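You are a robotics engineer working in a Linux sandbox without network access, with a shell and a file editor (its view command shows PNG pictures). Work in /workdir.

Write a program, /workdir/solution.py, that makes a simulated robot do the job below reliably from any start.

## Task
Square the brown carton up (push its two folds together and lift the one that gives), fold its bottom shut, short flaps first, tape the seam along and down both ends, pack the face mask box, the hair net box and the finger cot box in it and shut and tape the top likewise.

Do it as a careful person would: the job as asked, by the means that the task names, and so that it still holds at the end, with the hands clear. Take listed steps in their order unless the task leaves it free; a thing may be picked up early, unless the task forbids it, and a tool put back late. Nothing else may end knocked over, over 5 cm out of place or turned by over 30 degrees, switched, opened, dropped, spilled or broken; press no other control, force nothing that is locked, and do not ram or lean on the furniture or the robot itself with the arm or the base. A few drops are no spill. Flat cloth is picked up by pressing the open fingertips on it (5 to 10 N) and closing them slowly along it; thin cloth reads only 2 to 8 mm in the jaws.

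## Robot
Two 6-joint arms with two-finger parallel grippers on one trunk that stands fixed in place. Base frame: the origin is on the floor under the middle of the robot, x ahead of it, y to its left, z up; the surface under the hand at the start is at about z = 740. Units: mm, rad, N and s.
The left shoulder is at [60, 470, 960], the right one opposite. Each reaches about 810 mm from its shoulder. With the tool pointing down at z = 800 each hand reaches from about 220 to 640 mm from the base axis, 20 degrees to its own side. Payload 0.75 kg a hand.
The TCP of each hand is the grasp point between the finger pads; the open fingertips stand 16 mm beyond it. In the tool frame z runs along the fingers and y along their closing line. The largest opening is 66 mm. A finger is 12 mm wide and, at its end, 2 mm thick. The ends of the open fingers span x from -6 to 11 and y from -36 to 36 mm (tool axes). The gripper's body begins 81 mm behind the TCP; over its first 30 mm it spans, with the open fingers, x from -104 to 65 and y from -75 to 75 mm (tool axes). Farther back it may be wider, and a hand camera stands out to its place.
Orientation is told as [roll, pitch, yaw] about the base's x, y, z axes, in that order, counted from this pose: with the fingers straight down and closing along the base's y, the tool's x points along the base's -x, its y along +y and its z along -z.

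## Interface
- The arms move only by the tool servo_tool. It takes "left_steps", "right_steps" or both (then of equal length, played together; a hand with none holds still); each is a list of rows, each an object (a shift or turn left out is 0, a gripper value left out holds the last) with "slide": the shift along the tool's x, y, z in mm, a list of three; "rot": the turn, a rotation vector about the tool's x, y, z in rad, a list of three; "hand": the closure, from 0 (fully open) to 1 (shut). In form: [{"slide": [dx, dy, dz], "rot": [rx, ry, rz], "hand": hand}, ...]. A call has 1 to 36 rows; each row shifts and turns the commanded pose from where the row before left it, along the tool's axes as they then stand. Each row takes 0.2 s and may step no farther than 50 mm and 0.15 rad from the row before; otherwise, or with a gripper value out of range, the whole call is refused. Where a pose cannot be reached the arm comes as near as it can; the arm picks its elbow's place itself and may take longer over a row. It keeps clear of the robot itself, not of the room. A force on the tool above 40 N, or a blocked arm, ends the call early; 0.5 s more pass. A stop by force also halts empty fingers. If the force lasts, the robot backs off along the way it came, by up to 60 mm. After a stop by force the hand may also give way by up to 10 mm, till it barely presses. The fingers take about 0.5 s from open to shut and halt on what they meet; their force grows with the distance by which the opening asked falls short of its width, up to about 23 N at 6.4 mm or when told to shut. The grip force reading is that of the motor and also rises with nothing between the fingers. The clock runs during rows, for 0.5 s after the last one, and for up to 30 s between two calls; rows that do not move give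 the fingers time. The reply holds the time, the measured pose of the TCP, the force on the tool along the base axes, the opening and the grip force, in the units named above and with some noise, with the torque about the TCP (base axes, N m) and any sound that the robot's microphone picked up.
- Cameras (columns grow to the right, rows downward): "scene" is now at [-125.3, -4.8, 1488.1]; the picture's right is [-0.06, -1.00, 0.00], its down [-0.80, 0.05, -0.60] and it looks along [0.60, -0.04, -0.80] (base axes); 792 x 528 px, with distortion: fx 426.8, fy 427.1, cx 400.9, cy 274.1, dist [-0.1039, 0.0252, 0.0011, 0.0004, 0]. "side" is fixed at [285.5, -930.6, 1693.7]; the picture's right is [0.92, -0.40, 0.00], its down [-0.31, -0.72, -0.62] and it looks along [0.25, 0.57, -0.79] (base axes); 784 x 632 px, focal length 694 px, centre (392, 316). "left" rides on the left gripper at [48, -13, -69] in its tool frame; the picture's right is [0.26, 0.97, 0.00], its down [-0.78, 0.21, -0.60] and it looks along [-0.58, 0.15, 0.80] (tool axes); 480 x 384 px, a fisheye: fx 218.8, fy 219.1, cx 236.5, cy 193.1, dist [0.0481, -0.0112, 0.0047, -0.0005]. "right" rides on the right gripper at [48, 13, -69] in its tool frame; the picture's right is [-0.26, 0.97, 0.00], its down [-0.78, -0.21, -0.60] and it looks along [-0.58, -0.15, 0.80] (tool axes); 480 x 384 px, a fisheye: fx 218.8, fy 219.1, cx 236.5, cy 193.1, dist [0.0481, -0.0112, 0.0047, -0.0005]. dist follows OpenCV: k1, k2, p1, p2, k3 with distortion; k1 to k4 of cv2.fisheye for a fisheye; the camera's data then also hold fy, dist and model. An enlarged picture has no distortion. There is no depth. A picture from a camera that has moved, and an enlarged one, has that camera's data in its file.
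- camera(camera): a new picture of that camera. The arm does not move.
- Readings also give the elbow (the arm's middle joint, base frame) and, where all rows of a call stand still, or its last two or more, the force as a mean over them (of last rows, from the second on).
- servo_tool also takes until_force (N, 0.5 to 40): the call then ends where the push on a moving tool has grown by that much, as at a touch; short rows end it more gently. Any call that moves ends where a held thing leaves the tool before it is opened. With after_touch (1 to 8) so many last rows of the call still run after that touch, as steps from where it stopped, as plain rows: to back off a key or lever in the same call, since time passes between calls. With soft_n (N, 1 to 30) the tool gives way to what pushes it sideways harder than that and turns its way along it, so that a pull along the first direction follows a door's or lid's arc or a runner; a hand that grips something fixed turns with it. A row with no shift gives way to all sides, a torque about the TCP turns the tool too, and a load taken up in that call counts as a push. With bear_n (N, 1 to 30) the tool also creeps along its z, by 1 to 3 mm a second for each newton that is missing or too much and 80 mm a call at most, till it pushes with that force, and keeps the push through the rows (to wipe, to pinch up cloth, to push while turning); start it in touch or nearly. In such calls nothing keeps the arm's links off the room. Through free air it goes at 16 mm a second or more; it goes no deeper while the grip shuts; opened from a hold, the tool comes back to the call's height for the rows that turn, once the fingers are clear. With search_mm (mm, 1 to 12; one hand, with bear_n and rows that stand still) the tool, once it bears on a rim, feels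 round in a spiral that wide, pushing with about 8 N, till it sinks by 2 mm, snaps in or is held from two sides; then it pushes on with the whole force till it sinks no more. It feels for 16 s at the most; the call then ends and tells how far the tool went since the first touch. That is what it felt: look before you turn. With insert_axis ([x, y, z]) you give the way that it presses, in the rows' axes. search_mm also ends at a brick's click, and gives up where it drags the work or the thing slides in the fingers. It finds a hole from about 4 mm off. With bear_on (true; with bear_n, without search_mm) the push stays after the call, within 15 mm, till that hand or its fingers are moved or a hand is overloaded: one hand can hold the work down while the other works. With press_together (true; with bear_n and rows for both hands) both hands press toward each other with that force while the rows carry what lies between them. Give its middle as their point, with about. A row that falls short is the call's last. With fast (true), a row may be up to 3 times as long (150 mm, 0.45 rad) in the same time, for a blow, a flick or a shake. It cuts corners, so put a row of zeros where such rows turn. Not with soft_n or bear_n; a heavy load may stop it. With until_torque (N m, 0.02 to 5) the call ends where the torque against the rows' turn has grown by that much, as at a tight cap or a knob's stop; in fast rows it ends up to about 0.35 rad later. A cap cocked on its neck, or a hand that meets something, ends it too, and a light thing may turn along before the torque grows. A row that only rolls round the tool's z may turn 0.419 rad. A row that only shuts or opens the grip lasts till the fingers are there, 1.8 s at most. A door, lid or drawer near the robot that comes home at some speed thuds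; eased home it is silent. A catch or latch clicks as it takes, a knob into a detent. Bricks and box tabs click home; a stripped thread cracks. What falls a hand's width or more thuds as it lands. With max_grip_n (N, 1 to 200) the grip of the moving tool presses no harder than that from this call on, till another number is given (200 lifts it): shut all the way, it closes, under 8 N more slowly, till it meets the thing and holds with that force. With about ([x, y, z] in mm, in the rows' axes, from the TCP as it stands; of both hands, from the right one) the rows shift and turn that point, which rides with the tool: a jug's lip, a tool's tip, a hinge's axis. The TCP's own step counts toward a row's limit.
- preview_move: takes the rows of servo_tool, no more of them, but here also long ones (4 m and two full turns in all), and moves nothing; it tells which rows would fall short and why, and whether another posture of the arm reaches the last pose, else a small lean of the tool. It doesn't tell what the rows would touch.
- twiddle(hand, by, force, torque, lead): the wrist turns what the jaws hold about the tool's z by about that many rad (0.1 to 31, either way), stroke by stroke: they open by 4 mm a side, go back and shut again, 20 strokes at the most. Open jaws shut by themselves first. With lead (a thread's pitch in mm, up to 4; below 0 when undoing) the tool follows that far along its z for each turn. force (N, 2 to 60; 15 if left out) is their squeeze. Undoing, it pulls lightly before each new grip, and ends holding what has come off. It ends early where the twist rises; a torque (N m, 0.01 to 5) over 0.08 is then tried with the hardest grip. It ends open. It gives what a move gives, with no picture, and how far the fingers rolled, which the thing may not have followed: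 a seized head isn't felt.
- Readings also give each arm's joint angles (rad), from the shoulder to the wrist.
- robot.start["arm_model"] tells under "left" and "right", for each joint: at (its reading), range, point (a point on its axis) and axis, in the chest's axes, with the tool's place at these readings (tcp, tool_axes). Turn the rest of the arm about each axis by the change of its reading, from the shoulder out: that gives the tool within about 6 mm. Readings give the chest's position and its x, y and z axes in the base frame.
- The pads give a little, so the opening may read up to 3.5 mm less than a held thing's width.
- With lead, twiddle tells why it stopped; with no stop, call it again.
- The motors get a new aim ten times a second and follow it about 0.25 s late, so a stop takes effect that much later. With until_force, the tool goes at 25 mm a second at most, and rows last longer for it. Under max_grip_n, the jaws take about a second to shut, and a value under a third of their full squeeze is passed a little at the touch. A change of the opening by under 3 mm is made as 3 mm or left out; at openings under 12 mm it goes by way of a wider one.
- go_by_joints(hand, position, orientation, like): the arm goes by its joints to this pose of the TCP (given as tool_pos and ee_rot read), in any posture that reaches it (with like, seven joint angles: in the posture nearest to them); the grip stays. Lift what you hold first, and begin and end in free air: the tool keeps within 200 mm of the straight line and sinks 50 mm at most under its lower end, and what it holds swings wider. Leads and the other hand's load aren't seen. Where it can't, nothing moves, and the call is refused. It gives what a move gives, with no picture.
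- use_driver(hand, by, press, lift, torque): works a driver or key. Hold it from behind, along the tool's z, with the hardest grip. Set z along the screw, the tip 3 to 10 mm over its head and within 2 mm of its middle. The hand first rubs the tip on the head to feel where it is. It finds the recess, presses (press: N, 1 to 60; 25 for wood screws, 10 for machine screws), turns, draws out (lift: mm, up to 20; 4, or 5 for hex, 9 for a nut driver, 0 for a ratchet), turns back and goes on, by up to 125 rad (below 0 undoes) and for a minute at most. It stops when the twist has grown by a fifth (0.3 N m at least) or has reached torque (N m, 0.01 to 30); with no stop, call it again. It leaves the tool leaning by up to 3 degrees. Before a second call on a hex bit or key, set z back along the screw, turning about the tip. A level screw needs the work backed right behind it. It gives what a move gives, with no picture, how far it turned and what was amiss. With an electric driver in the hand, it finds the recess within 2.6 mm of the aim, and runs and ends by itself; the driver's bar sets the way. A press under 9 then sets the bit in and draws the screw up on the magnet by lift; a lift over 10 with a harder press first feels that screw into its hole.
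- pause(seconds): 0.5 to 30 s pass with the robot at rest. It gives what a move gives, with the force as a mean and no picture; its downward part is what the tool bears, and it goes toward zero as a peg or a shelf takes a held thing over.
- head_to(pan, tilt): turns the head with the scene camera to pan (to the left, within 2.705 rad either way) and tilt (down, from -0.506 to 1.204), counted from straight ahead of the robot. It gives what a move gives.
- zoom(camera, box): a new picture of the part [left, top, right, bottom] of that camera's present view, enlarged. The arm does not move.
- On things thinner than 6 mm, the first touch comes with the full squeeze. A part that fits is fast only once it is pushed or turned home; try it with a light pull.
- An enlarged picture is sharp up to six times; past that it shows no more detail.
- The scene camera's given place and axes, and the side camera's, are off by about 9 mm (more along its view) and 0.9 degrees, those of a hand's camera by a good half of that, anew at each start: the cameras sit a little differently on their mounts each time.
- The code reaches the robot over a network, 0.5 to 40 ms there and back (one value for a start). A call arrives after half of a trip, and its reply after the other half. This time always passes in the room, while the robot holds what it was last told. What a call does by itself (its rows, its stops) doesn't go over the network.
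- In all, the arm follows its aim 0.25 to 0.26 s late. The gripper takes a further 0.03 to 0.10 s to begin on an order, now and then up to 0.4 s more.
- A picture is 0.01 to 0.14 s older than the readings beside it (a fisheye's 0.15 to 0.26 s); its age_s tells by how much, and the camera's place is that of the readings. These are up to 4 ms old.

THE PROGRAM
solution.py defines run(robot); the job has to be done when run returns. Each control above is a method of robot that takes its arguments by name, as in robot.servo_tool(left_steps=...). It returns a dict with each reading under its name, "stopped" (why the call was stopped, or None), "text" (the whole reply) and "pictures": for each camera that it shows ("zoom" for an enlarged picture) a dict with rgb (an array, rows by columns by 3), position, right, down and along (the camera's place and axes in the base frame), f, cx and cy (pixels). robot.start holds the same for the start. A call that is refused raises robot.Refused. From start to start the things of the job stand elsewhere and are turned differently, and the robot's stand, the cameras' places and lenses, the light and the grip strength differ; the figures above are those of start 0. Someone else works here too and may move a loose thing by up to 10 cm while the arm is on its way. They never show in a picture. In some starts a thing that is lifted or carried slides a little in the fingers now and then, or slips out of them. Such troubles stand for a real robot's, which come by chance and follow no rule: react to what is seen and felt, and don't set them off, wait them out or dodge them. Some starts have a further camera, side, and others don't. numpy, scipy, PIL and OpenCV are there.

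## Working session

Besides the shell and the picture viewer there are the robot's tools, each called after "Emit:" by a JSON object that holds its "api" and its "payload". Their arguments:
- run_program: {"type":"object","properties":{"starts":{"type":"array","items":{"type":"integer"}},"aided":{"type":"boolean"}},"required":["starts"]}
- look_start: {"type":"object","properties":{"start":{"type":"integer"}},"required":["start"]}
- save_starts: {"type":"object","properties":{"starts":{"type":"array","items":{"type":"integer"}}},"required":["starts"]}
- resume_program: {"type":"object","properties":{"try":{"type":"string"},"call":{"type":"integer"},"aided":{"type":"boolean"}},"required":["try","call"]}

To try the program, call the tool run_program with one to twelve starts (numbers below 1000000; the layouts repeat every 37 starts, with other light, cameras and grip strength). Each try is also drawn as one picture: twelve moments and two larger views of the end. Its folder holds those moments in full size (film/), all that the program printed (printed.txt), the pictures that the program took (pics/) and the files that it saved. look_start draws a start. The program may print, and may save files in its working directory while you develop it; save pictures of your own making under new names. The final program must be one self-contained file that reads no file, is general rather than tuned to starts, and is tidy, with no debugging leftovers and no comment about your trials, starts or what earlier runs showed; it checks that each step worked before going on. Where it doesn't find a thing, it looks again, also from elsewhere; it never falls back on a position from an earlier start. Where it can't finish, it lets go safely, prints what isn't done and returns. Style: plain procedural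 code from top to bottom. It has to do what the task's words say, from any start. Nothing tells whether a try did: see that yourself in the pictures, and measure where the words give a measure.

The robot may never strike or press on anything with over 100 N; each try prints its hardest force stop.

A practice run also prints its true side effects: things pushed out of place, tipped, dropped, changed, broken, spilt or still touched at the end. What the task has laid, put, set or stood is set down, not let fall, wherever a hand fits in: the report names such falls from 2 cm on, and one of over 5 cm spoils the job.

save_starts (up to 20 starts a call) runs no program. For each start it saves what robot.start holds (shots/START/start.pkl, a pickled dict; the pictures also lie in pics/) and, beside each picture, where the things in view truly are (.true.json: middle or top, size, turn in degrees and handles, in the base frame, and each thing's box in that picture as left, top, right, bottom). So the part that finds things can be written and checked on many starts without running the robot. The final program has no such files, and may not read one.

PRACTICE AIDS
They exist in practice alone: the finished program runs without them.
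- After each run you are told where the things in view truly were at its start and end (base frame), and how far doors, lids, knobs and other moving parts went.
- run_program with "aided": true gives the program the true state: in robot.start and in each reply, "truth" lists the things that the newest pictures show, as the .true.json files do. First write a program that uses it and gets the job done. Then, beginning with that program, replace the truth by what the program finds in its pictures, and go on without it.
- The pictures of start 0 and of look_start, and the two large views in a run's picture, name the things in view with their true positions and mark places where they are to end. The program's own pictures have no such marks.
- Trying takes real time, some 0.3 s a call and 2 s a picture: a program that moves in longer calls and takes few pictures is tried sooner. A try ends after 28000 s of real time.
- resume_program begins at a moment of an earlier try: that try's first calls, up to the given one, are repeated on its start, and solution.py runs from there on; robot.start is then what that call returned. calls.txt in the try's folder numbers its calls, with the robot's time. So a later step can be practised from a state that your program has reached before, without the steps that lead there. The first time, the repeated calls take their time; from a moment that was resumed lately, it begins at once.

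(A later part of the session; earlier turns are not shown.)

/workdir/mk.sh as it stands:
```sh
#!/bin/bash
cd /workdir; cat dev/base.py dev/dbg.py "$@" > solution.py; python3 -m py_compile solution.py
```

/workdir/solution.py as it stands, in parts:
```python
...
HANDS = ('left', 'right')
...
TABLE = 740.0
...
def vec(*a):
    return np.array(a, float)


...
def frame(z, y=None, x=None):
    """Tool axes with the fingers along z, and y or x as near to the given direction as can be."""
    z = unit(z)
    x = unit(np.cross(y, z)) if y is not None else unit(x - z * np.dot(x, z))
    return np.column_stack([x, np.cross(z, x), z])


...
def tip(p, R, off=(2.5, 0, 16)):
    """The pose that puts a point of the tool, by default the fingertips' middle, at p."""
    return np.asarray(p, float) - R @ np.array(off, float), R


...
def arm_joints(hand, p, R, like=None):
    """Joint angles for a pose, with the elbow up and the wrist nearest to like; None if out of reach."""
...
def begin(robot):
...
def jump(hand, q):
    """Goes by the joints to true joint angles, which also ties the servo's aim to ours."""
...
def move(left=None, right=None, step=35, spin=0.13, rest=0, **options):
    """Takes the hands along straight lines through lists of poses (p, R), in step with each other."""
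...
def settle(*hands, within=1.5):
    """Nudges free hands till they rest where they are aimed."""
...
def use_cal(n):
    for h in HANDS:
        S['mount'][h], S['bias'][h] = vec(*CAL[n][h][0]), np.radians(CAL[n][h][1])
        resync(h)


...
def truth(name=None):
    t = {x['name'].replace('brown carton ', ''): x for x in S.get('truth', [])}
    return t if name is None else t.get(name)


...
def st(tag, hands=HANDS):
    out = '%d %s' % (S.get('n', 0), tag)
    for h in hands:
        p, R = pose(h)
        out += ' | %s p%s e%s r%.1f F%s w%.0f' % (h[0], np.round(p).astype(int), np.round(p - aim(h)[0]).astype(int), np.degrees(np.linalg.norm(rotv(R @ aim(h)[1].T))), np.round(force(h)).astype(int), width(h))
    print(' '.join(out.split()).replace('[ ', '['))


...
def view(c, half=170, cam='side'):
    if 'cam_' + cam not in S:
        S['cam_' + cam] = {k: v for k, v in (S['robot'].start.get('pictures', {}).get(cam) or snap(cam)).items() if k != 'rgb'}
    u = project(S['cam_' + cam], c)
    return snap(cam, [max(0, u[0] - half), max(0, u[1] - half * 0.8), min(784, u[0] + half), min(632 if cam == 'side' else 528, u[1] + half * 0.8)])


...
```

View /workdir/view/m.png

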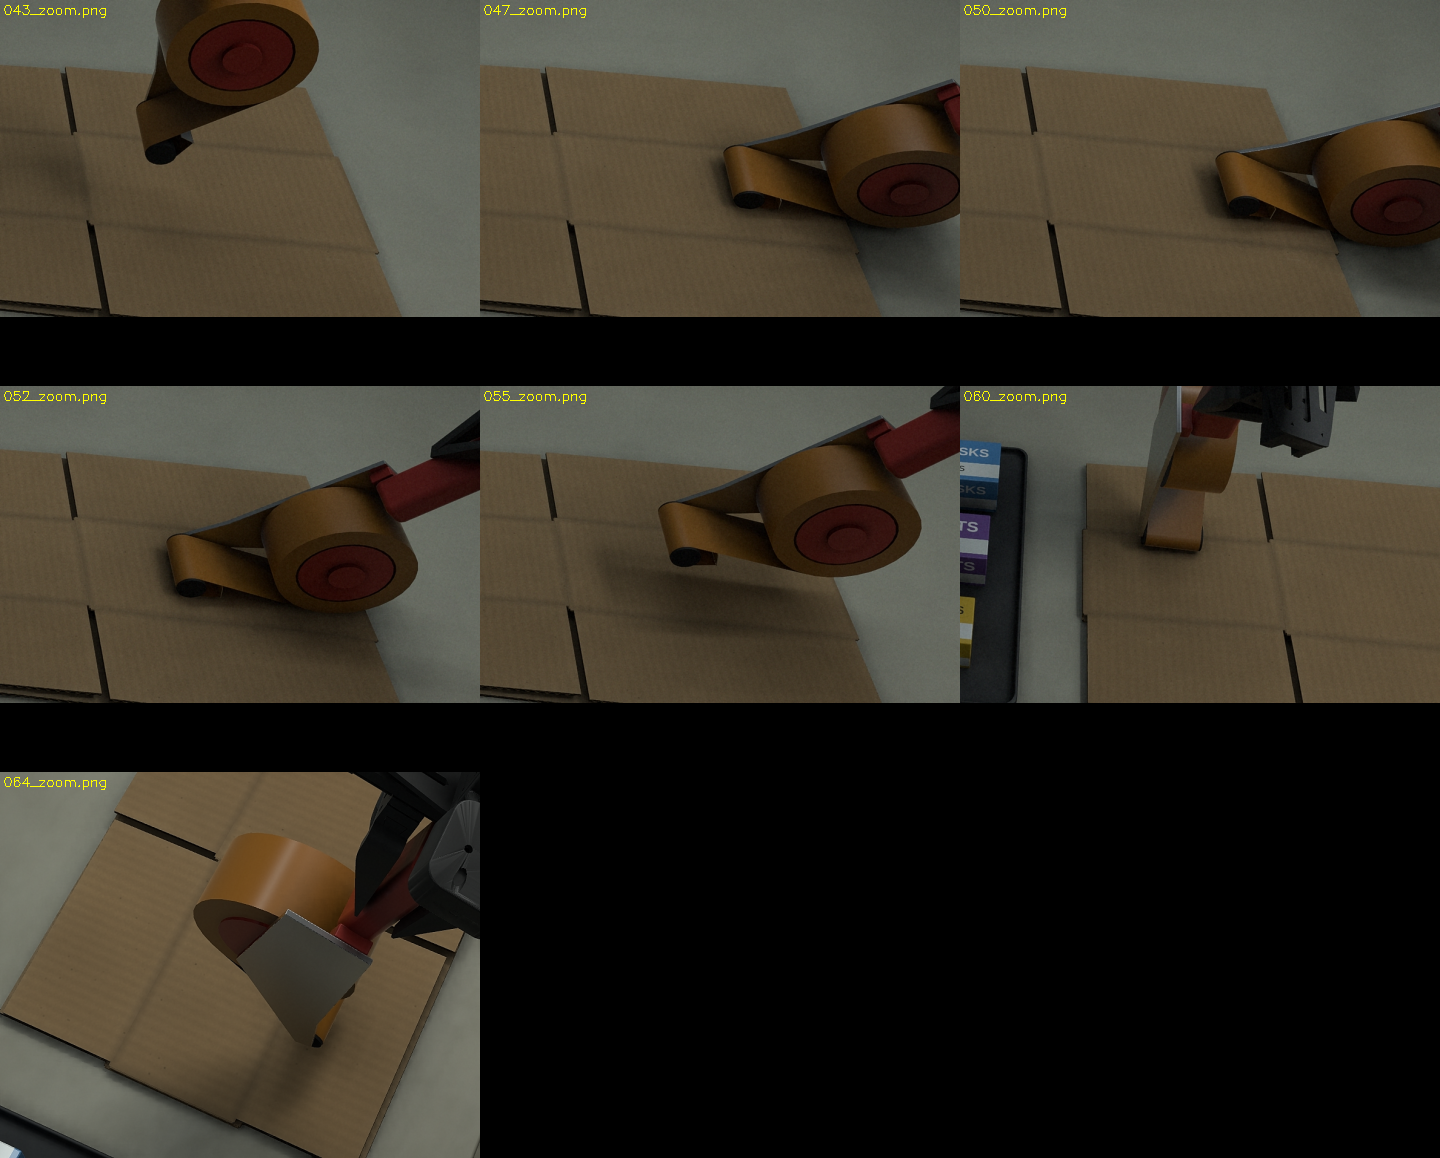

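```bash
cd /workdir
cat runs/014_start9/solution.py | sed -n '/^def run/,$p' | head -50; cat runs/014_start9/printed.txt | head -30
```

```text
def run(robot):
    restore(robot)
    cx, yl, yr = 353, -15, -425
    RR = frame(-Z, x=-Y)
    RL = frame(vec(0, -0.8, -1), x=-X)
    def arc(a, d=0):
        t = math.radians(a)
        return tip(vec(cx - 5, -255 - d - 170 * math.cos(t), 730 + 170 * math.sin(t)), RR)
    for a in (55, 70, 85, 95):
        move([tip(vec(cx + 2, yl - 2, 742), RL)], [arc(a, 10)], step=6, rest=2)
        st('a%d %s' % (a, wall()))
    view(vec(cx, -200, 830), 200)
    for a in (85, 75, 65, 55, 45, 35, 25):
        move([tip(vec(cx + 2, yl - 2, 742), RL)], [arc(a, 10)], step=6, rest=2)
        st('a%d %s' % (a, wall()))
    view(vec(cx, -200, 830), 200)
    take(robot.pause(seconds=5))
    st('free ' + angles())
    save_log()

STATE = b'gASV8QwAAAAAAAB9lCiMA2FpbZR9lCiMBGxlZnSUjBZudW1weS5fY29yZS5tdWx0aWFycmF5lIwMX3JlY29uc3RydWN0lJOUjAVudW1weZSMB25kYXJyYXmUk5RLAIWUQwFilIeUUpQoSwFLA4WUaAeMBWR0eXBllJOUjAJmOJSJiIeUUpQoSwOMATyUTk5OSv////9K/////0sAdJRiiUMYAAAAAABYdkAS9TEQ/wQcwBuDV4Lzk4dAlHSUYmgGaAlLAIWUaAuHlFKUKEsBSwNLA4aUaBOJQ0gBAAAAAADwv0ZRUOd1gSU82ly6tiLyAzwJubwwMlsbvNbG4JXg/Og/eAXnd4D9479oJKMZClQhPHkF53eA/eO/1cbgleD86L+UdJRihpSMBXJpZ2h0lGgGaAlLAIWUaAuHlFKUKEsBSwOFlGgTiUMYAAAAAADAdUBY803eYWx2wNJqhwjSeYtAlHSUYmgGaAlLAIWUaAuHlFKUKEsBSwNLA4aUaBOJQ0gE9vG3pNZ3PAAAAAAAAPC/QBayPyFQJLwAAAAAAADwvwT28bek1nc8sJtDwv0D57uwm0PC/QPnu0AWsj8hUCS8AAAAAAAA8L+UdJRihpR1jAFulEsMjAV0cnV0aJRdlCh9lCiMBG5hbWWUjAxicm93biBjYXJ0b26UjAZjZW50cmWUXZQoR0B2sAAAAAAAR8BgoAAAAAAAR0CHMAAAAAAAZYwEc2l6ZZRdlChHQG4AAAAAAABHQFlAAAAAAABHQBAAAAAAAABljAN5YXeUR8BXgAAAAAAAjAR0aWx0lEsAjApmb290X3RvcF96lF2UKEdAhyAAAAAAAEdAhzgAAAAAAGV1fZQoaDGMDWZhY2UgbWFzayBib3iUaDNdlChHQG+AAAAAAABHQGdgAAAAAABHQIfoAAAAAABlaDVdlChHQFzAAAAAAABHQEoAAAAAAABHQEUAAAAAAABlaDdHQFXAAAAAAABoOEsAaDldlChHQIdAAAAAAABHQIiQAAAAAABldX2UKGgxjBNicm93biBjYXJ0b24gaW5zaWRllIwDdG9wlF2UKEdAc+AAAAAAAEfAYEAAAAAAAEdAieAAAAAAAGVoNV2UKEdAbIAAAAAAAEdAY8AAAAAAAGVoN0fAV4AAAAAAAHV9lChoMYwMaGFpciBuZXQgYm94lGgzXZQoR0B1QAAAAAAAR0Bm4AAAAAAAR0CH2AAAAAAAZWg1XZQoR0BaQAAAAAAAR0BJAAAAAAAAR0BDAAAAAAAAZWg3R0BVwAAAAAAAaDhLAGg5XZQoR0CHQAAAAAAAR0CIcAAAAAAAZXV9lChoMYwOZmluZ2VyIGNvdCBib3iUaDNdlChHQHqgAAAAAABHQGZgAAAAAABHQIfIAAAAAABlaDVdlChHQFaAAAAAAABHQEcAAAAAAABHQEEAAAAAAABlaDdHQFXAAAAAAABoOEsAaDldlChHQIdAAAAAAABHQIhQAAAAAABldX2UKGgxjBZicm93biBjYXJ0b2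4gbGVmdCB3YWxslGgzXZQoR0B24AAAAAAAR8BVQAAAAAAAR0CIqAAAAAAAZYwFbW92ZXOUjAV0dXJuc5SMBGF4aXOUXZQoR7/wAAAAAAAARz+x64UeuFHsRwAAAAAAAAAAZYwFcGl2b3SUXZQoR0B2kAAAAAAAR8BjwAAAAAAAR0CJ+AAAAAAAZYwDbm93lEdAPwAAAAAAAIwJc2h1dF9vcGVulF2UKEdAVoAAAAAAAEcAAAAAAAAAAGV1fZQoaDGMHWJyb3duIGNhcnRvbiBsZWZ0IGJvdHRvbSBmbGFwlGgzXZQoR0BxQAAAAAAAR8BTgAAAAAAAR0CIqAAAAAAAZYwHaGFuZGxlc5RdlF2UKEdAbgAAAAAAAEfAWMAAAAAAAEdAiRgAAAAAAGVhaFKMBXR1cm5zlGhUXZQoR7+uuFHrhR64R7/rhR64UeuFRz/gUeuFHrhSZWhWXZQoR0B0AAAAAAAAR8BUQAAAAAAAR0CIqAAAAAAAZWhYRwAAAAAAAAAAaFldlChHQFaAAAAAAABHAAAAAAAAAABldX2UKGgxjBZicm93biBjYXJ0b24gYmFjayB3YWxslGgzXZQoR0B2AAAAAAAAR8BxYAAAAAAAR0CKCAAAAAAAZWhSjAV0dXJuc5RoVF2UKEe/8AAAAAAAAEc/seuFHrhR7EcAAAAAAAAAAGVoVl2UKEdAdYAAAAAAAEfAeOAAAAAAAEdAifgAAAAAAGVoWEdAYqAAAAAAAGhZXZQoR0BWgAAAAAAARwAAAAAAAAAAZXV9lChoMYwaYnJvd24gY2FydG9uIGxlZnQgdG9wIGZsYXCUaDNdlChHQHyAAAAAAABHwFbAAAAAAABHQIioAAAAAABlaF5dlF2UKEdAfrAAAAAAAEfAV4AAAAAAAEdAiKgAAAAAAGVhaFKMBXR1cm5zlGhUXZQoRz+uuFHrhR64Rz/rhR64UeuFR7/gUeuFHrhSZWhWXZQoR0B50AAAAAAAR8BWAAAAAAAAR0CIqAAAAAAAZWhYRwAAAAAAAAAAaFldlChHQFaAAAAAAABHAAAAAAAAAABldX2UKGgxjB5icm93biBjYXJ0b24gcmlnaHQgYm90dG9tIGZsYXCUaDNdlChHQHAwAAAAAABHwHQAAAAAAABHQIiQAAAAAABlaF5dlF2UKEdAbEAAAAAAAEfAcmAAAAAAAEdAiCAAAAAAAGVhaFKMBXR1cm5zlGhUXZQoRz+uuFHrhR64Rz/rhR64UeuFR7/gUeuFHrhSZWhWXZQoR0By4AAAAAAAR8B0MAAAAAAAR0CIkAAAAAAAZWhYR4AAAAAAAAAAaFldlChHQFaAAAAAAABHAAAAAAAAAABldX2UKGgxjBpicm93biBjYXJ0b24gYmFjayB0b3AgZmxhcJRoM12UKEdAe+AAAAAAAEfAcdAAAAAAAEdAiggAAAAAAGVoXl2UXZQoR0B+EAAAAAAAR8Bx8AAAAAAAR0CKCAAAAAAAZWFoUowFdHVybnOUaFRdlChHP7HrhR64UexHP/AAAAAAAABHAAAAAAAAAABlaFZdlChHQHkwAAAAAABHwHGgAAAAAABHQIoIAAAAAABlaFhHAAAAAAAAAABoWV2UKEdAVoAAAAAAAEcAAAAAAAAAAGV1fZQoaDGMHWJyb3duIGNhcnRvbiBiYWNrIGJvdHRvbSBmbGFwlGgzXZQoR0BwMAAAAAAAR8Bw8AAAAAAAR0CKCAAAAAAAZWheXZRdlChHQGugAAAAAABHwHNAAAAAAABHQIoIAAAAAABlYWhSjAV0dXJuc5RoVF2UKEe/seuFHrhR7Ee/8AAAAAAAAEcAAAAAAAAAAGVoVl2UKEdAcuAAAAAAAEfAcSAAAAAAAEdAiggAAAAAAGVoWEcAAAAAAAAAAGhZXZQoR0BWgAAAAAAARwAAAAAAAAAAZXV9lChoMYweYnJvd24gY2FydG9uIGZyb250IGJvdHRvbSBmbGFwlGgzXZQoR0Bw0AAAAAAAR8BfgAAAAAAAR0CHMAAAAAAAZWheXZRdlChHQG2gAAAAAABHwFVAAAAAAABHQIcwAAAAAABlYWhSjAV0dXJuc5RoVF2UKEc/seuFHrhR7Ec/8AAAAAAAAEcAAAAAAAAAAGVoVl2UKEdAc4AAAAAAAEfAYCAAAAAAAEdAhzAAAAAAAGVoWEcAAAAAAAAAAGhZXZQoR0BWgAAAAAAARwAAAAAAAAAAZXV9lChoMYwbYnJvd24gY2FydG9uIGZyb250IHRvcCBmbGFwlGgzXZQoR0B8gAAAAAAAR8BhYAAAAAAAR0CHMAAAAAAAZWheXZRdlChHQH6wAAAAAABHwGHAAAAAAABHQIcwAAAAAABlYWhSjAV0dXJuc5RoVF2UKEe/seuFHr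hR7Ee/8AAAAAAAAEcAAAAAAAAAAGVoVl2UKEdAedAAAAAAAEfAYQAAAAAAAEdAhzAAAAAAAGVoWEcAAAAAAAAAAGhZXZQoR0BWgAAAAAAARwAAAAAAAAAAZXV9lChoMYwMcmVkIHRhcGUgZ3VulGgzXZQoR0B3UAAAAAAAR8CBMAAAAAAAR0CICAAAAAAAZWg1XZQoR0BzMAAAAAAAR0BfQAAAAAAAR0BNAAAAAAAAZWg3RwAAAAAAAAAAaDhLAGg5XZQoR0CHIAAAAAAAR0CI8AAAAAAAZWheXZRdlChHQHFwAAAAAABHwIG4AAAAAABHQIgIAAAAAABlYXV9lChoMYwKb3JkZXIgdHJheZRoM12UKEdAdUAAAAAAAEdAZuAAAAAAAEdAh0gAAAAAAGVoNV2UKEdAZUAAAAAAAEdAciAAAAAAAEdAJgAAAAAAAGVoN0dAVcAAAAAAAGg4SwBoOV2UKEdAhyAAAAAAAEdAh3gAAAAAAGV1ZXUu'
LAST = b'gASVoxMAAAAAAAB9lCiMB3N0b3BwZWSUTowEdGV4dJRYpwMAAHQ6IDE5LjkKbGVmdF90b29sX3BvczogWzM3MS45LCAxLjksIDc1NC43XQpsZWZ0X2VlX3JvdDogWy0wLjY3MiwgMC4wLCAwLjAyNF0KbGVmdF93cmlzdF9mb3JjZTogWy0wLjIsIDcuMCwgMy4yXQpsZWZ0X21lYW4gZm9yY2U6IFswLjcsIDcuOTIsIDMuODhdCmxlZnRfZnRfdG9ycXVlOiBbMC4wMiwgLTAuMDEsIC0wLjA3XQpsZWZ0X2dyaXBfd2lkdGg6IDAuMApsZWZ0X2dyYXNwX2ZvcmNlOiAyNS41CmxlZnRfam9pbnQgYW5nbGVzOiBbMC44MzgsIDAuNzkyLCAwLjAsIDEuNTksIDEuMTE5LCAwLjQ2OCwgLTAuMDkzXQpsZWZ0X2VsYm93OiBbMjMxLjIsIDI4MC4wLCAxMTI4LjBdCnJpZ2h0X3Rvb2xfcG9zOiBbMzQ5LjQsIC0zNzYuMSwgODc4LjNdCnJpZ2h0X2VlX3JvdDogWzAuMDEsIDAuMDE5LCAxLjU1NV0KcmlnaHRfd3Jpc3RfZm9yY2U6IFstMi43LCAtMTEuOCwgNi4wXQpyaWdodF9tZWFuIGZvcmNlOiBbLTMuMDYsIC0xMi41OSwgNS43NV0KcmlnaHRfZnRfdG9ycXVlOiBbMC4wMSwgMC4wOSwgMC4yOV0KcmlnaHRfZ3JpcF93aWR0aDogNDAuMQpyaWdodF9ncmFzcF9mb3JjZTogMC4zCnJpZ2h0X2pvaW50IGFuZ2xlczogWzAuMzI1LCAwLjAyOCwgMC4wLCAyLjE4NywgLTAuMDE5LCAwLjk0MiwgLTEuMjJdCnJpZ2h0X2VsYm93OiBbMTI0LjAsIC00NDguMCwgMTI1OC4wXQpsZWZ0IGpvaW50cyBhbGxvdyBhIHR1cm4gYWJvdXQgdGhlIHRvb2wncyB6IG9mOiBbMi45NjcsIC0zLjE0Ml0KcmlnaHQgam9pbnRzIGFsbG93IGEgdHVybiBhYm91dCB0aGUgdG9vbCdzIHogb2Y6IFs0LjE4OSwgLTEuNzQ1XQpjaGVzdCBwb3NpdGlvbjogWy0wLjIsIDAuMSwgOTYwLjJdCmNoZXN0IGF4ZXM6IFtbMS4wLCAwLjAsIDAuMDAwMl0sIFswLjAsIDEuMCwgMC4wXSwgWy0wLjAwMDIsIDAuMCwgMS4wXV0KaGVhZCBwYW4sIHRpbHQ6IFstMC4zMywgMC45NTVdlIwBdJRHQDPmZmZmZmaMDWxlZnRfdG9vbF9wb3OUXZQoR0B3PmZmZmZmRz/+ZmZmZmZmR0CHlZmZmZmaZYwLbGVmdF9lZV9yb3SUXZQoR7/lgQYk3S8bRwAAAAAAAAAARz+Yk3S8an76ZYwQbGVmdF93cmlzdF9mb3JjZZRdlChHv8mZmZmZmZpHQBwAAAAAAABHQAmZmZmZmZpljA9sZWZ0X21lYW4gZm9yY2WUXZQoRz/mZmZmZmZmR0AfrhR64UeuR0APCj1wo9cKZYwObGVmdF9mdF90b3JxdWWUXZQoRz+UeuFHrhR7R7+EeuFHrhR7R7+x64UeuFHsZYwPbGVmdF9ncmlwX3dpZHRolEcAAAAAAAAAAIwQbGVmdF9ncmFzcF9mb3JjZZRHQDmAAAAAAACMEWxlZnRfam9pbnQgYW5nbGVzlF2UKEc/6tDlYEGJN0c/6VgQYk3S8kcAAAAAAAAAAEc/+XCj1wo9cUc/8edsi0OVgUc/3fO2RaHKwUe/t87ZFocrAmWMCmxlZnRfZWxib3eUXZQoR0Bs5mZmZmZmR0BxgAAAAAAAR0CRoAAAAAAAZYw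OcmlnaHRfdG9vbF9wb3OUXZQoR0B11mZmZmZmR8B3gZmZmZmaR0CLcmZmZmZmZYwMcmlnaHRfZWVfcm90lF2UKEc/hHrhR64Ue0c/k3S8an7520c/+OFHrhR64WWMEXJpZ2h0X3dyaXN0X2ZvcmNllF2UKEfABZmZmZmZmkfAJ5mZmZmZmkdAGAAAAAAAAGWMEHJpZ2h0X21lYW4gZm9yY2WUXZQoR8AIeuFHrhR7R8ApLhR64UeuR0AXAAAAAAAAZYwPcmlnaHRfZnRfdG9ycXVllF2UKEc/hHrhR64Ue0c/two9cKPXCkc/0o9cKPXCj2WMEHJpZ2h0X2dyaXBfd2lkdGiUR0BEDMzMzMzNjBFyaWdodF9ncmFzcF9mb3JjZZRHP9MzMzMzMzOMEnJpZ2h0X2pvaW50IGFuZ2xlc5RdlChHP9TMzMzMzM1HP5ysCDEm6XlHAAAAAAAAAABHQAF++dsi0OVHv5N0vGp++dtHP+4k3S8an75Hv/OFHrhR64VljAtyaWdodF9lbGJvd5RdlChHQF8AAAAAAABHwHwAAAAAAABHQJOoAAAAAABljC5sZWZ0IGpvaW50cyBhbGxvdyBhIHR1cm4gYWJvdXQgdGhlIHRvb2wncyB6IG9mlF2UKEdAB7xqfvnbI0fACSLQ5WBBiWWML3JpZ2h0IGpvaW50cyBhbGxvdyBhIHR1cm4gYWJvdXQgdGhlIHRvb2wncyB6IG9mlF2UKEdAEMGJN0vGqEe/++uFHrhR7GWMDmNoZXN0IHBvc2l0aW9ulF2UKEe/yZmZmZmZmkc/uZmZmZmZmkdAjgGZmZmZmmWMCmNoZXN0IGF4ZXOUXZQoXZQoRz/wAAAAAAAARwAAAAAAAAAARz8qNuLrHEMtZV2UKEcAAAAAAAAAAEc/8AAAAAAAAEcAAAAAAAAAAGVdlChHvyo24uscQy1HAAAAAAAAAABHP/AAAAAAAABlZYwOaGVhZCBwYW4sIHRpbHSUXZQoR7/VHrhR64UfRz/uj1wo9cKPZYwFdHJ1dGiUXZQofZQojARuYW1llIwMYnJvd24gY2FydG9ulIwGY2VudHJllF2UKEdAdrAAAAAAAEfAYIAAAAAAAEdAhzAAAAAAAGWMBHNpemWUXZQoR0BuAAAAAAAAR0BZQAAAAAAAR0AQAAAAAAAAZYwDeWF3lEfAV4AAAAAAAIwEdGlsdJRLAIwKZm9vdF90b3BfepRdlChHQIcgAAAAAABHQIdAAAAAAABldX2UKGg1jA1mYWNlIG1hc2sgYm94lGg3XZQoR0BvgAAAAAAAR0BnYAAAAAAAR0CH6AAAAAAAZWg5XZQoR0BcwAAAAAAAR0BKAAAAAAAAR0BFAAAAAAAAZWg7R0BVwAAAAAAAaDxLAGg9XZQoR0CHQAAAAAAAR0CIkAAAAAAAZXV9lChoNYwTYnJvd24gY2FydG9uIGluc2lkZZSMA3RvcJRdlChHQHPwAAAAAABHwGAgAAAAAABHQInoAAAAAABlaDldlChHQGyAAAAAAABHQGPAAAAAAABlaDtHwFeAAAAAAAB1fZQoaDWMDGhhaXIgbmV0IGJveJRoN12UKEdAdUAAAAAAAEdAZuAAAAAAAEdAh9gAAAAAAGVoOV2UKEdAWkAAAAAAAEdASQAAAAAAAEdAQwAAAAAAAGVoO0dAVcAAAAAAAGg8SwBoPV2UKEdAh0AAAAAAAEdAiHAAAAAAAGV1fZQoaDWMDmZpbmdlciBjb3QgYm94lGg3XZQoR0B6oAAAAAAAR0BmYAAAAAAAR0CHyAAAAAAAZWg5XZQoR0BWgAAAAAAAR0BHAAAAAAAAR0BBAAAAAAAAZWg7R0BVwAAAAAAAaDxLAGg9XZQoR0CHQAAAAAAAR0CIUAAAAAAAZXV9lChoNYwWYnJvd24gY2FydG9uIGxlZnQgd2FsbJRoN12UKEdAdwAAAAAAAEfAUQAAAAAAAEdAiUAAAAAAAGWMBW1vdmVzlIwFdHVybnOUjARheGlzlF2UKEe/8AAAAAAAAEc/seuFHrhR7EcAAAAAAAAAAGWMBXBpdm90lF2UKEdAdrAAAAAAAEfAX8AAAAAAAEdAiygAAAAAAGWMA25vd5RHQEezMzMzMzOMCXNodXRfb3BlbpRdlChHQFaAAAAAAABHAAAAAAAAAABldX2UKGg1jB1icm93biBjYXJ0b24gbGVmdCBib3R0b20gZmxhcJRoN12UKEdAcWAAAAAAAEfATwAAAAAAAEdAiUAAAAAAAGWMB2hhbmRsZXOUXZRdlChHQG5AAAAAAABHwFOAAAAAAABHQIngAAAAAABlYWhWjAV0dXJuc5RoWF2UKEe/qZmZmZmZmke/5cKPXCj1w0c/564UeuFHrmVoWl2UKEdAdBA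AAAAAAEfAUEAAAAAAAEdAiUAAAAAAAGVoXEcAAAAAAAAAAGhdXZQoR0BWgAAAAAAARwAAAAAAAAAAZXV9lChoNYwaYnJvd24gY2FydG9uIGxlZnQgdG9wIGZsYXCUaDddlChHQHyQAAAAAABHwFLAAAAAAABHQIlAAAAAAABlaGJdlF2UKEdAfsAAAAAAAEfAU0AAAAAAAEdAiUAAAAAAAGVhaFaMBXR1cm5zlGhYXZQoRz+pmZmZmZmaRz/lwo9cKPXDR7/nrhR64UeuZWhaXZQoR0B54AAAAAAAR8BRwAAAAAAAR0CJQAAAAAAAZWhcRwAAAAAAAAAAaF1dlChHQFaAAAAAAABHAAAAAAAAAABldX2UKGg1jBZicm93biBjYXJ0b24gYmFjayB3YWxslGg3XZQoR0B2MAAAAAAAR8Bu4AAAAAAAR0CLOAAAAAAAZWhWjAV0dXJuc5RoWF2UKEe/8AAAAAAAAEc/seuFHrhR7EcAAAAAAAAAAGVoWl2UKEdAdaAAAAAAAEfAduAAAAAAAEdAiygAAAAAAGVoXEdAYJMzMzMzM2hdXZQoR0BWgAAAAAAARwAAAAAAAAAAZXV9lChoNYweYnJvd24gY2FydG9uIHJpZ2h0IGJvdHRvbSBmbGFwlGg3XZQoR0BwUAAAAAAAR8BzAAAAAAAAR0CJKAAAAAAAZWhiXZRdlChHQGxgAAAAAABHwHGwAAAAAABHQIiIAAAAAABlYWhWjAV0dXJuc5RoWF2UKEc/qZmZmZmZmkc/5cKPXCj1w0e/564UeuFHrmVoWl2UKEdAcwAAAAAAAEfAczAAAAAAAEdAiSgAAAAAAGVoXEeAAAAAAAAAAGhdXZQoR0BWgAAAAAAARwAAAAAAAAAAZXV9lChoNYwaYnJvd24gY2FydG9uIGJhY2sgdG9wIGZsYXCUaDddlChHQHwQAAAAAABHwG+gAAAAAABHQIs4AAAAAABlaGJdlF2UKEdAfjAAAAAAAEfAcAAAAAAAAEdAizgAAAAAAGVhaFaMBXR1cm5zlGhYXZQoRz+x64UeuFHsRz/wAAAAAAAARwAAAAAAAAAAZWhaXZQoR0B5UAAAAAAAR8BvQAAAAAAAR0CLOAAAAAAAZWhcRwAAAAAAAAAAaF1dlChHQFaAAAAAAABHAAAAAAAAAABldX2UKGg1jB1icm93biBjYXJ0b24gYmFjayBib3R0b20gZmxhcJRoN12UKEdAcFAAAAAAAEfAbgAAAAAAAEdAizgAAAAAAGVoYl2UXZQoR0BsAAAAAAAAR8BxQAAAAAAAR0CLOAAAAAAAZWFoVowFdHVybnOUaFhdlChHv7HrhR64UexHv/AAAAAAAABHAAAAAAAAAABlaFpdlChHQHMAAAAAAABHwG5gAAAAAABHQIs4AAAAAABlaFxHAAAAAAAAAABoXV2UKEdAVoAAAAAAAEcAAAAAAAAAAGV1fZQoaDWMHmJyb3duIGNhcnRvbiBmcm9udCBib3R0b20gZmxhcJRoN12UKEdAcOAAAAAAAEfAX0AAAAAAAEdAhzAAAAAAAGVoYl2UXZQoR0BtwAAAAAAAR8BVAAAAAAAAR0CHMAAAAAAAZWFoVowFdHVybnOUaFhdlChHP7HrhR64UexHP/AAAAAAAABHAAAAAAAAAABlaFpdlChHQHOQAAAAAABHwGAAAAAAAABHQIcwAAAAAABlaFxHAAAAAAAAAABoXV2UKEdAVoAAAAAAAEcAAAAAAAAAAGV1fZQoaDWMG2Jyb3duIGNhcnRvbiBmcm9udCB0b3AgZmxhcJRoN12UKEdAfJAAAAAAAEfAYWAAAAAAAEdAhzAAAAAAAGVoYl2UXZQoR0B+sAAAAAAAR8BhoAAAAAAAR0CHMAAAAAAAZWFoVowFdHVybnOUaFhdlChHv7HrhR64UexHv/AAAAAAAABHAAAAAAAAAABlaFpdlChHQHngAAAAAABHwGDgAAAAAABHQIcwAAAAAABlaFxHAAAAAAAAAABoXV2UKEdAVoAAAAAAAEcAAAAAAAAAAGV1fZQoaDWMCm9yZGVyIHRyYXmUaDddlChHQHVAAAAAAABHQGbgAAAAAABHQIdIAAAAAABlaDldlChHQGVAAAAAAABHQHIgAAAAAABHQCYAAAAAAABlaDtHQFXAAAAAAABoPEsAaD1dlChHQIcgAAAAAABHQId4AAAAAABldX2UKGg1jAxyZWQgdGFwZSBndW6UaDddlChHQHdQAAAAAABHwIEwAAAAAABHQIgIAAAAAABlaDldlChHQHMwAAAAAABHQF9AAAAAAABHQE0AAAAAAABlaDtHAAAAAAAAAABoPEsAaD1dlChHQIcgAAAAAABHQIjwAAAAAABlaGJdlF2UKEdAcXAAAAA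AAEfAgbgAAAAAAEdAiAgAAAAAAGVhdWV1Lg=='
13 a55 (50.3, [364.0, -121.0, 875.0]) | l p[372   2 755] e[14  9  0] r[0.2 0.1 1.4] F[0 8 5] w0 | r p[ 349 -370  884] e[  1 -10  -1] r[-0.6  0.5 -0.5] F[ 0 -7  0] w40
14 a70 (65.9, [366.0, -83.0, 900.0]) | l p[372   2 755] e[14  9  0] r[0.2 0.1 1.4] F[0 8 5] w0 | r p[ 352 -333  909] e[  4 -12   3] r[-0.4 -0.6 -0.7] F[-2 -9  8] w40
15 a85 (84.4, [369.0, -31.0, 915.0]) | l p[372   2 755] e[14  9  0] r[0.  0.1 1.5] F[1 8 5] w0 | r p[ 351 -284  918] e[ 3 -6  2] r[ 0.1 -0.6 -0.4] F[-2 -5  3] w40
16 a95 (103.1, [372.0, -6.0, 915.0]) | l p[372   2 755] e[15  9  0] r[0.  0.2 1.5] F[0 9 4] w0 | r p[ 352 -258  916] e[  4 -10   0] r[-0.6 -0.2 -0.3] F[-4 -8  2] w40
19 a85 (97.3, [365.0, -20.0, 912.0]) | l p[359  -6 755] e[2 1 0] r[-0.1  0.2  0.1] F[-1  2  1] w0 | r p[ 349 -273  917] e[1 4 2] r[ 0.3 -0.3  0. ] F[3 3 4] w40
20 a75 (87.3, [363.0, -49.0, 914.0]) | l p[359  -6 755] e[2 1 0] r[-0.1  0.2  0.1] F[-1  1  1] w0 | r p[ 348 -302  918] e[0 4 8] r[ 0.8 -0.4  0.2] F[-1  1 12] w40
21 a65 (69.5, [368.0, -82.0, 903.0]) | l p[360  -6 755] e[2 1 0] r[-0.1  0.2  0. ] F[-1  3  0] w0 | r p[ 352 -334  907] e[4 0 7] r[ 0.6 -1.  -0.2] F[ 0 -2 12] w40
22 a55 (58.4, [367.0, -111.0, 889.0]) | l p[360  -6 755] e[2 1 0] r[-0.1  0.2  0. ] F[-1  4  2] w0 | r p[ 351 -362  892] e[ 3 -2  7] r[ 0.1 -0.6 -0.3] F[-2 -4 11] w40
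23 a45 (47.4, [367.0, -135.0, 869.0]) | l p[361  -5 755] e[3 2 0] r[-0.1  0.2  0.2] F[-1  5  3] w0 | r p[ 352 -386  872] e[ 4 -3  6] r[-0.1 -0.7 -0.3] F[-2 -7 10] w40
24 a35 (37.2, [366.0, -155.0, 847.0]) | l p[361  -5 755] e[3 2 0] r[-0.1  0.2  0.2] F[-1  5  3] w0 | r p[ 352 -405  850] e[ 4 -4  6] r[ 0.  -0.7  0. ] F[-1 -5  7] w40
25 a25 (26.5, [366.0, -171.0, 820.0]) | l p[362  -5 755] e[4 2 0] r[0.  0.2 0.3] F[-1  5  3] w0 | r p[ 351 -420  823] e[ 3 -4  5] r[-0.  -0.6 -0.1] F[ 0 -6  6] w40
27 free lw=26 rw=26 lb=0 rb=-0 bw=154 lt=0 fb=0 bb=0 bt=0 ft=0 | l p[362  -4 755] e[5 3 0] r[0.  0.2 0.3] F[-1  5  3] w0 | r p[ 351 -421  822] e[ 3 -4  4] r[ 0.1 -0.6 -0.3] F[ 0 -6  5] w40
```

```bash
cd /workdir; cat > dev/e8.py <<'E'
def wall():
    t = truth()
    return ' '.join('%s%s' % (n[:1], [int(v) for v in t[n]['centre']]) for n in ('left wall', 'back wall') if n in t) + ' a=%s' % (t['left wall']['now'] if 'left wall' in t else None)


def test(robot):
    begin(robot); use_cal(11)
    L, e = vec(353, -15, TABLE), -Y
    RL, RR = frame(e * 0.8 - Z, x=-X), frame(-Z, x=e)
    at = lambda s, z: L + e * s + Z * z
    jump('left', arm_joints('left', *tip(at(-20, 120), RL)))
    jump('right', arm_joints('right', *tip(at(430, 120), RR)))
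    move([tip(at(-20, 25), RL)], [tip(at(430, 25), RR)], grip={'left': 0, 'right': 40})
    settle(*HANDS); st('above')
    move([tip(at(-20, 1), RL)], [tip(at(430, 3), RR)], step=8, rest=1); st('down')
    move([tip(at(8, 1), RL)], [tip(at(402, 3), RR)], step=5, rest=1); st('push ' + wall())
    arc = lambda a, d: tip(at(240 + d + 170 * math.cos(math.radians(a)), -8 + 170 * math.sin(math.radians(a))), RR)
    for a, d in ((8, -8), (15, -8), (30, -4)):
        move([tip(at(8, 1), RL)], [arc(a, d)], step=5); st('a%d %s' % (a, wall()))
    for a, d in ((45, 4), (60, 10), (75, 12), (88, 12)):
        move([tip(at(0, 1), RL)], [arc(a, d)], step=8); st('a%d %s' % (a, wall()))
    view(at(150, 90), 150)
E
./mk.sh dev/e8.py; python3 tools/dry.py 11
```

```text
dry ok 14 calls 18 s
```

Emit:
{"api": "run_program", "payload": {"starts": [11], "aided": true}}

```text
start 11: the program ran to its end; ended at 24 s after 17 calls; force stops 0; side effects: box cots is still touched; picture: runs/026_start11/film.png
truly, at the start (base frame, mm): brown carton middle [353.0, -135.0, 742.0], turned -90.0 degrees; face mask box middle [528.0, 151.0, 765.0], turned -90.0 degrees; brown carton inside top [308.0, -135.0, 828.0], turned -90.0 degrees; hair net box middle [440.0, 151.0, 763.0], turned -90.0 degrees; finger cot box middle [354.0, 151.0, 761.0], turned -90.0 degrees; order tray middle [440.0, 151.0, 745.0], turned -90.0 degrees; brown carton back wall middle [353.0, -305.0, 752.0], turned to 178.0 degrees (shut 90.0, open 0.0); brown carton left wall middle [353.0, -100.0, 749.0], turned to 2.0 degrees (shut 90.0, open 0.0); brown carton back top flap middle [447.0, -305.0, 752.0], turned to 0.0 degrees (shut 90.0, open 0.0); brown carton back bottom flap middle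 [259.0, -305.0, 752.0], turned to 0.0 degrees (shut 90.0, open 0.0); brown carton right wall middle [353.0, -340.0, 745.0], turned to 2.0 degrees (shut 90.0, open 0.0); brown carton front top flap middle [447.0, -135.0, 742.0], turned to 0.0 degrees (shut 90.0, open 0.0); brown carton front bottom flap middle [259.0, -135.0, 742.0], turned to 0.0 degrees (shut 90.0, open 0.0); brown carton left top flap middle [443.0, -100.0, 749.0], turned to 0.0 degrees (shut 90.0, open 0.0); brown carton left bottom flap middle [263.0, -100.0, 749.0], turned to 0.0 degrees (shut 90.0, open 0.0); brown carton right top flap middle [443.0, -340.0, 745.0], turned to -0.0 degrees (shut 90.0, open 0.0)
truly, at the end (base frame, mm): brown carton middle [355.0, -121.0, 742.0], turned -91.0 degrees; face mask box middle [528.0, 151.0, 765.0], turned -90.0 degrees; brown carton inside top [311.0, -120.0, 828.0], turned -91.0 degrees; hair net box middle [440.0, 151.0, 763.0], turned -90.0 degrees; finger cot box middle [355.0, 129.0, 788.0], turned -91.0 degrees; brown carton left wall middle [356.0, -86.0, 749.0], turned to 2.0 degrees (shut 90.0, open 0.0); brown carton left top flap middle [446.0, -87.0, 749.0], turned to 0.0 degrees (shut 90.0, open 0.0); brown carton left bottom flap middle [266.0, -85.0, 749.0], turned to 0.0 degrees (shut 90.0, open 0.0); brown carton front top flap middle [449.0, -122.0, 742.0], turned to 0.0 degrees (shut 90.0, open 0.0); brown carton front bottom flap middle [261.0, -120.0, 742.0], turned to 0.0 degrees (shut 90.0, open 0.0); brown carton back wall middle [354.0, -291.0, 752.0], turned to 178.0 degrees (shut 90.0, open 0.0); brown carton right wall middle [353.0, -326.0, 745.0], turned to 2.0 degrees (shut 90.0, open 0.0); order tray middle [440.0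, 151.0, 745.0], turned -90.0 degrees; brown carton back bottom flap middle [260.0, -290.0, 752.0], turned to 0.0 degrees (shut 90.0, open 0.0); brown carton back top flap middle [447.0, -292.0, 752.0], turned to 0.0 degrees (shut 90.0, open 0.0); brown carton right bottom flap middle [263.0, -325.0, 745.0], turned to -0.0 degrees (shut 90.0, open 0.0)
truly, parts that move: brown carton back wall turns from 90 (shut) to 0 (open) degrees: 178 at the start, 178 to 178 on the way, 178 at the end; brown carton left wall turns from 90 (shut) to 0 (open) degrees: 2 at the start, 2 to 2 on the way, 2 at the end; brown carton back top flap turns from 90 (shut) to 0 (open) degrees: 0 at the start, 0 to 0 on the way, 0 at the end; brown carton back bottom flap turns from 90 (shut) to 0 (open) degrees: 0 at the start, 0 to 0 on the way, 0 at the end; brown carton right wall turns from 90 (shut) to 0 (open) degrees: 2 at the start, 2 to 2 on the way, 2 at the end; brown carton front top flap turns from 90 (shut) to 0 (open) degrees: 0 at the start, 0 to 0 on the way, 0 at the end; brown carton front bottom flap turns from 90 (shut) to 0 (open) degrees: 0 at the start, 0 to 0 on the way, 0 at the end; brown carton left top flap turns from 90 (shut) to 0 (open) degrees: 0 at the start, 0 to 0 on the way, 0 at the end
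7 above | l p[357 15 777] e[1 0 -1] r0.5 F[-2 3 2] w0 | r p[351 -444 779] e[-2 -2 -2] r0.4 F[3 0 -2] w40
8 down | l p[359 11 769] e[4 -4 16] r1.5 F[-9 10 21] w0 | r p[354 -444 760] e[1 -1 1] r0.3 F[0 0 3] w40
9 push l[355, -86, 749] b[354, -291, 752] a=2.0 | l p[358 -20 767] e[3 -7 14] r1.5 F[-2 1 8] w0 | r p[351 -417 759] e[-2 -2 0] r0.4 F[-4 -1 2] w40
10 a8 l[356, -86, 749] b[354, -291, 752] a=2.0 | l p[358 -19 766] e[2 -6 12] r1.4 F[-2 1 7] w0 | r p[351 -415 769] e[-2 -2 -2] r0.5 F[0 -1 -3] w40
11 a15 l[356, -86, 749] b[354, -291, 752] a=2.0 | l p[357 -20 765] e[1 -7 11] r1.3 F[-1 1 8] w0 | r p[352 -410 789] e[-1 -2 -3] r0.6 F[0 0 -4] w40
12 a30 l[356, -86, 749] b[354, -291, 752] a=2.0 | l p[357 -20 765] e[2 -7 11] r1.3 F[-1 0 6] w0 | r p[352 -398 831] e[-1 -2 -2] r0.6 F[0 -1 -4] w40
13 a45 l[356, -86, 749] b[354, -291, 752] a=2.0 | l p[357 -15 767] e[1 -10 14] r1.6 F[3 -7 6] w0 | r p[352 -378 865] e[-1 -2 -3] r0.8 F[0 -1 -3] w40
14 a60 l[356, -86, 749] b[354, -291, 752] a=2.0 | l p[356 -15 767] e[1 -10 13] r1.5 F[2 -8 5] w0 | r p[352 -349 892] e[-1 -2 -3] r0.4 F[0 -1 -4] w40
15 a75 l[356, -86, 749] b[354, -291, 752] a=2.0 | l p[356 -14 766] e[0 -9 12] r1.4 F[2 -6 5] w0 | r p[351 -310 910] e[-2 -2 -2] r0.3 F[-4 -4 -1] w40
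16 a88 l[356, -86, 749] b[354, -291, 752] a=2.0 | l p[356 -14 767] e[0 -9 13] r1.4 F[2 -6 5] w0 | r p[352 -272 916] e[-1 -2 -2] r0.3 F[-4 -3 -1] w40
```

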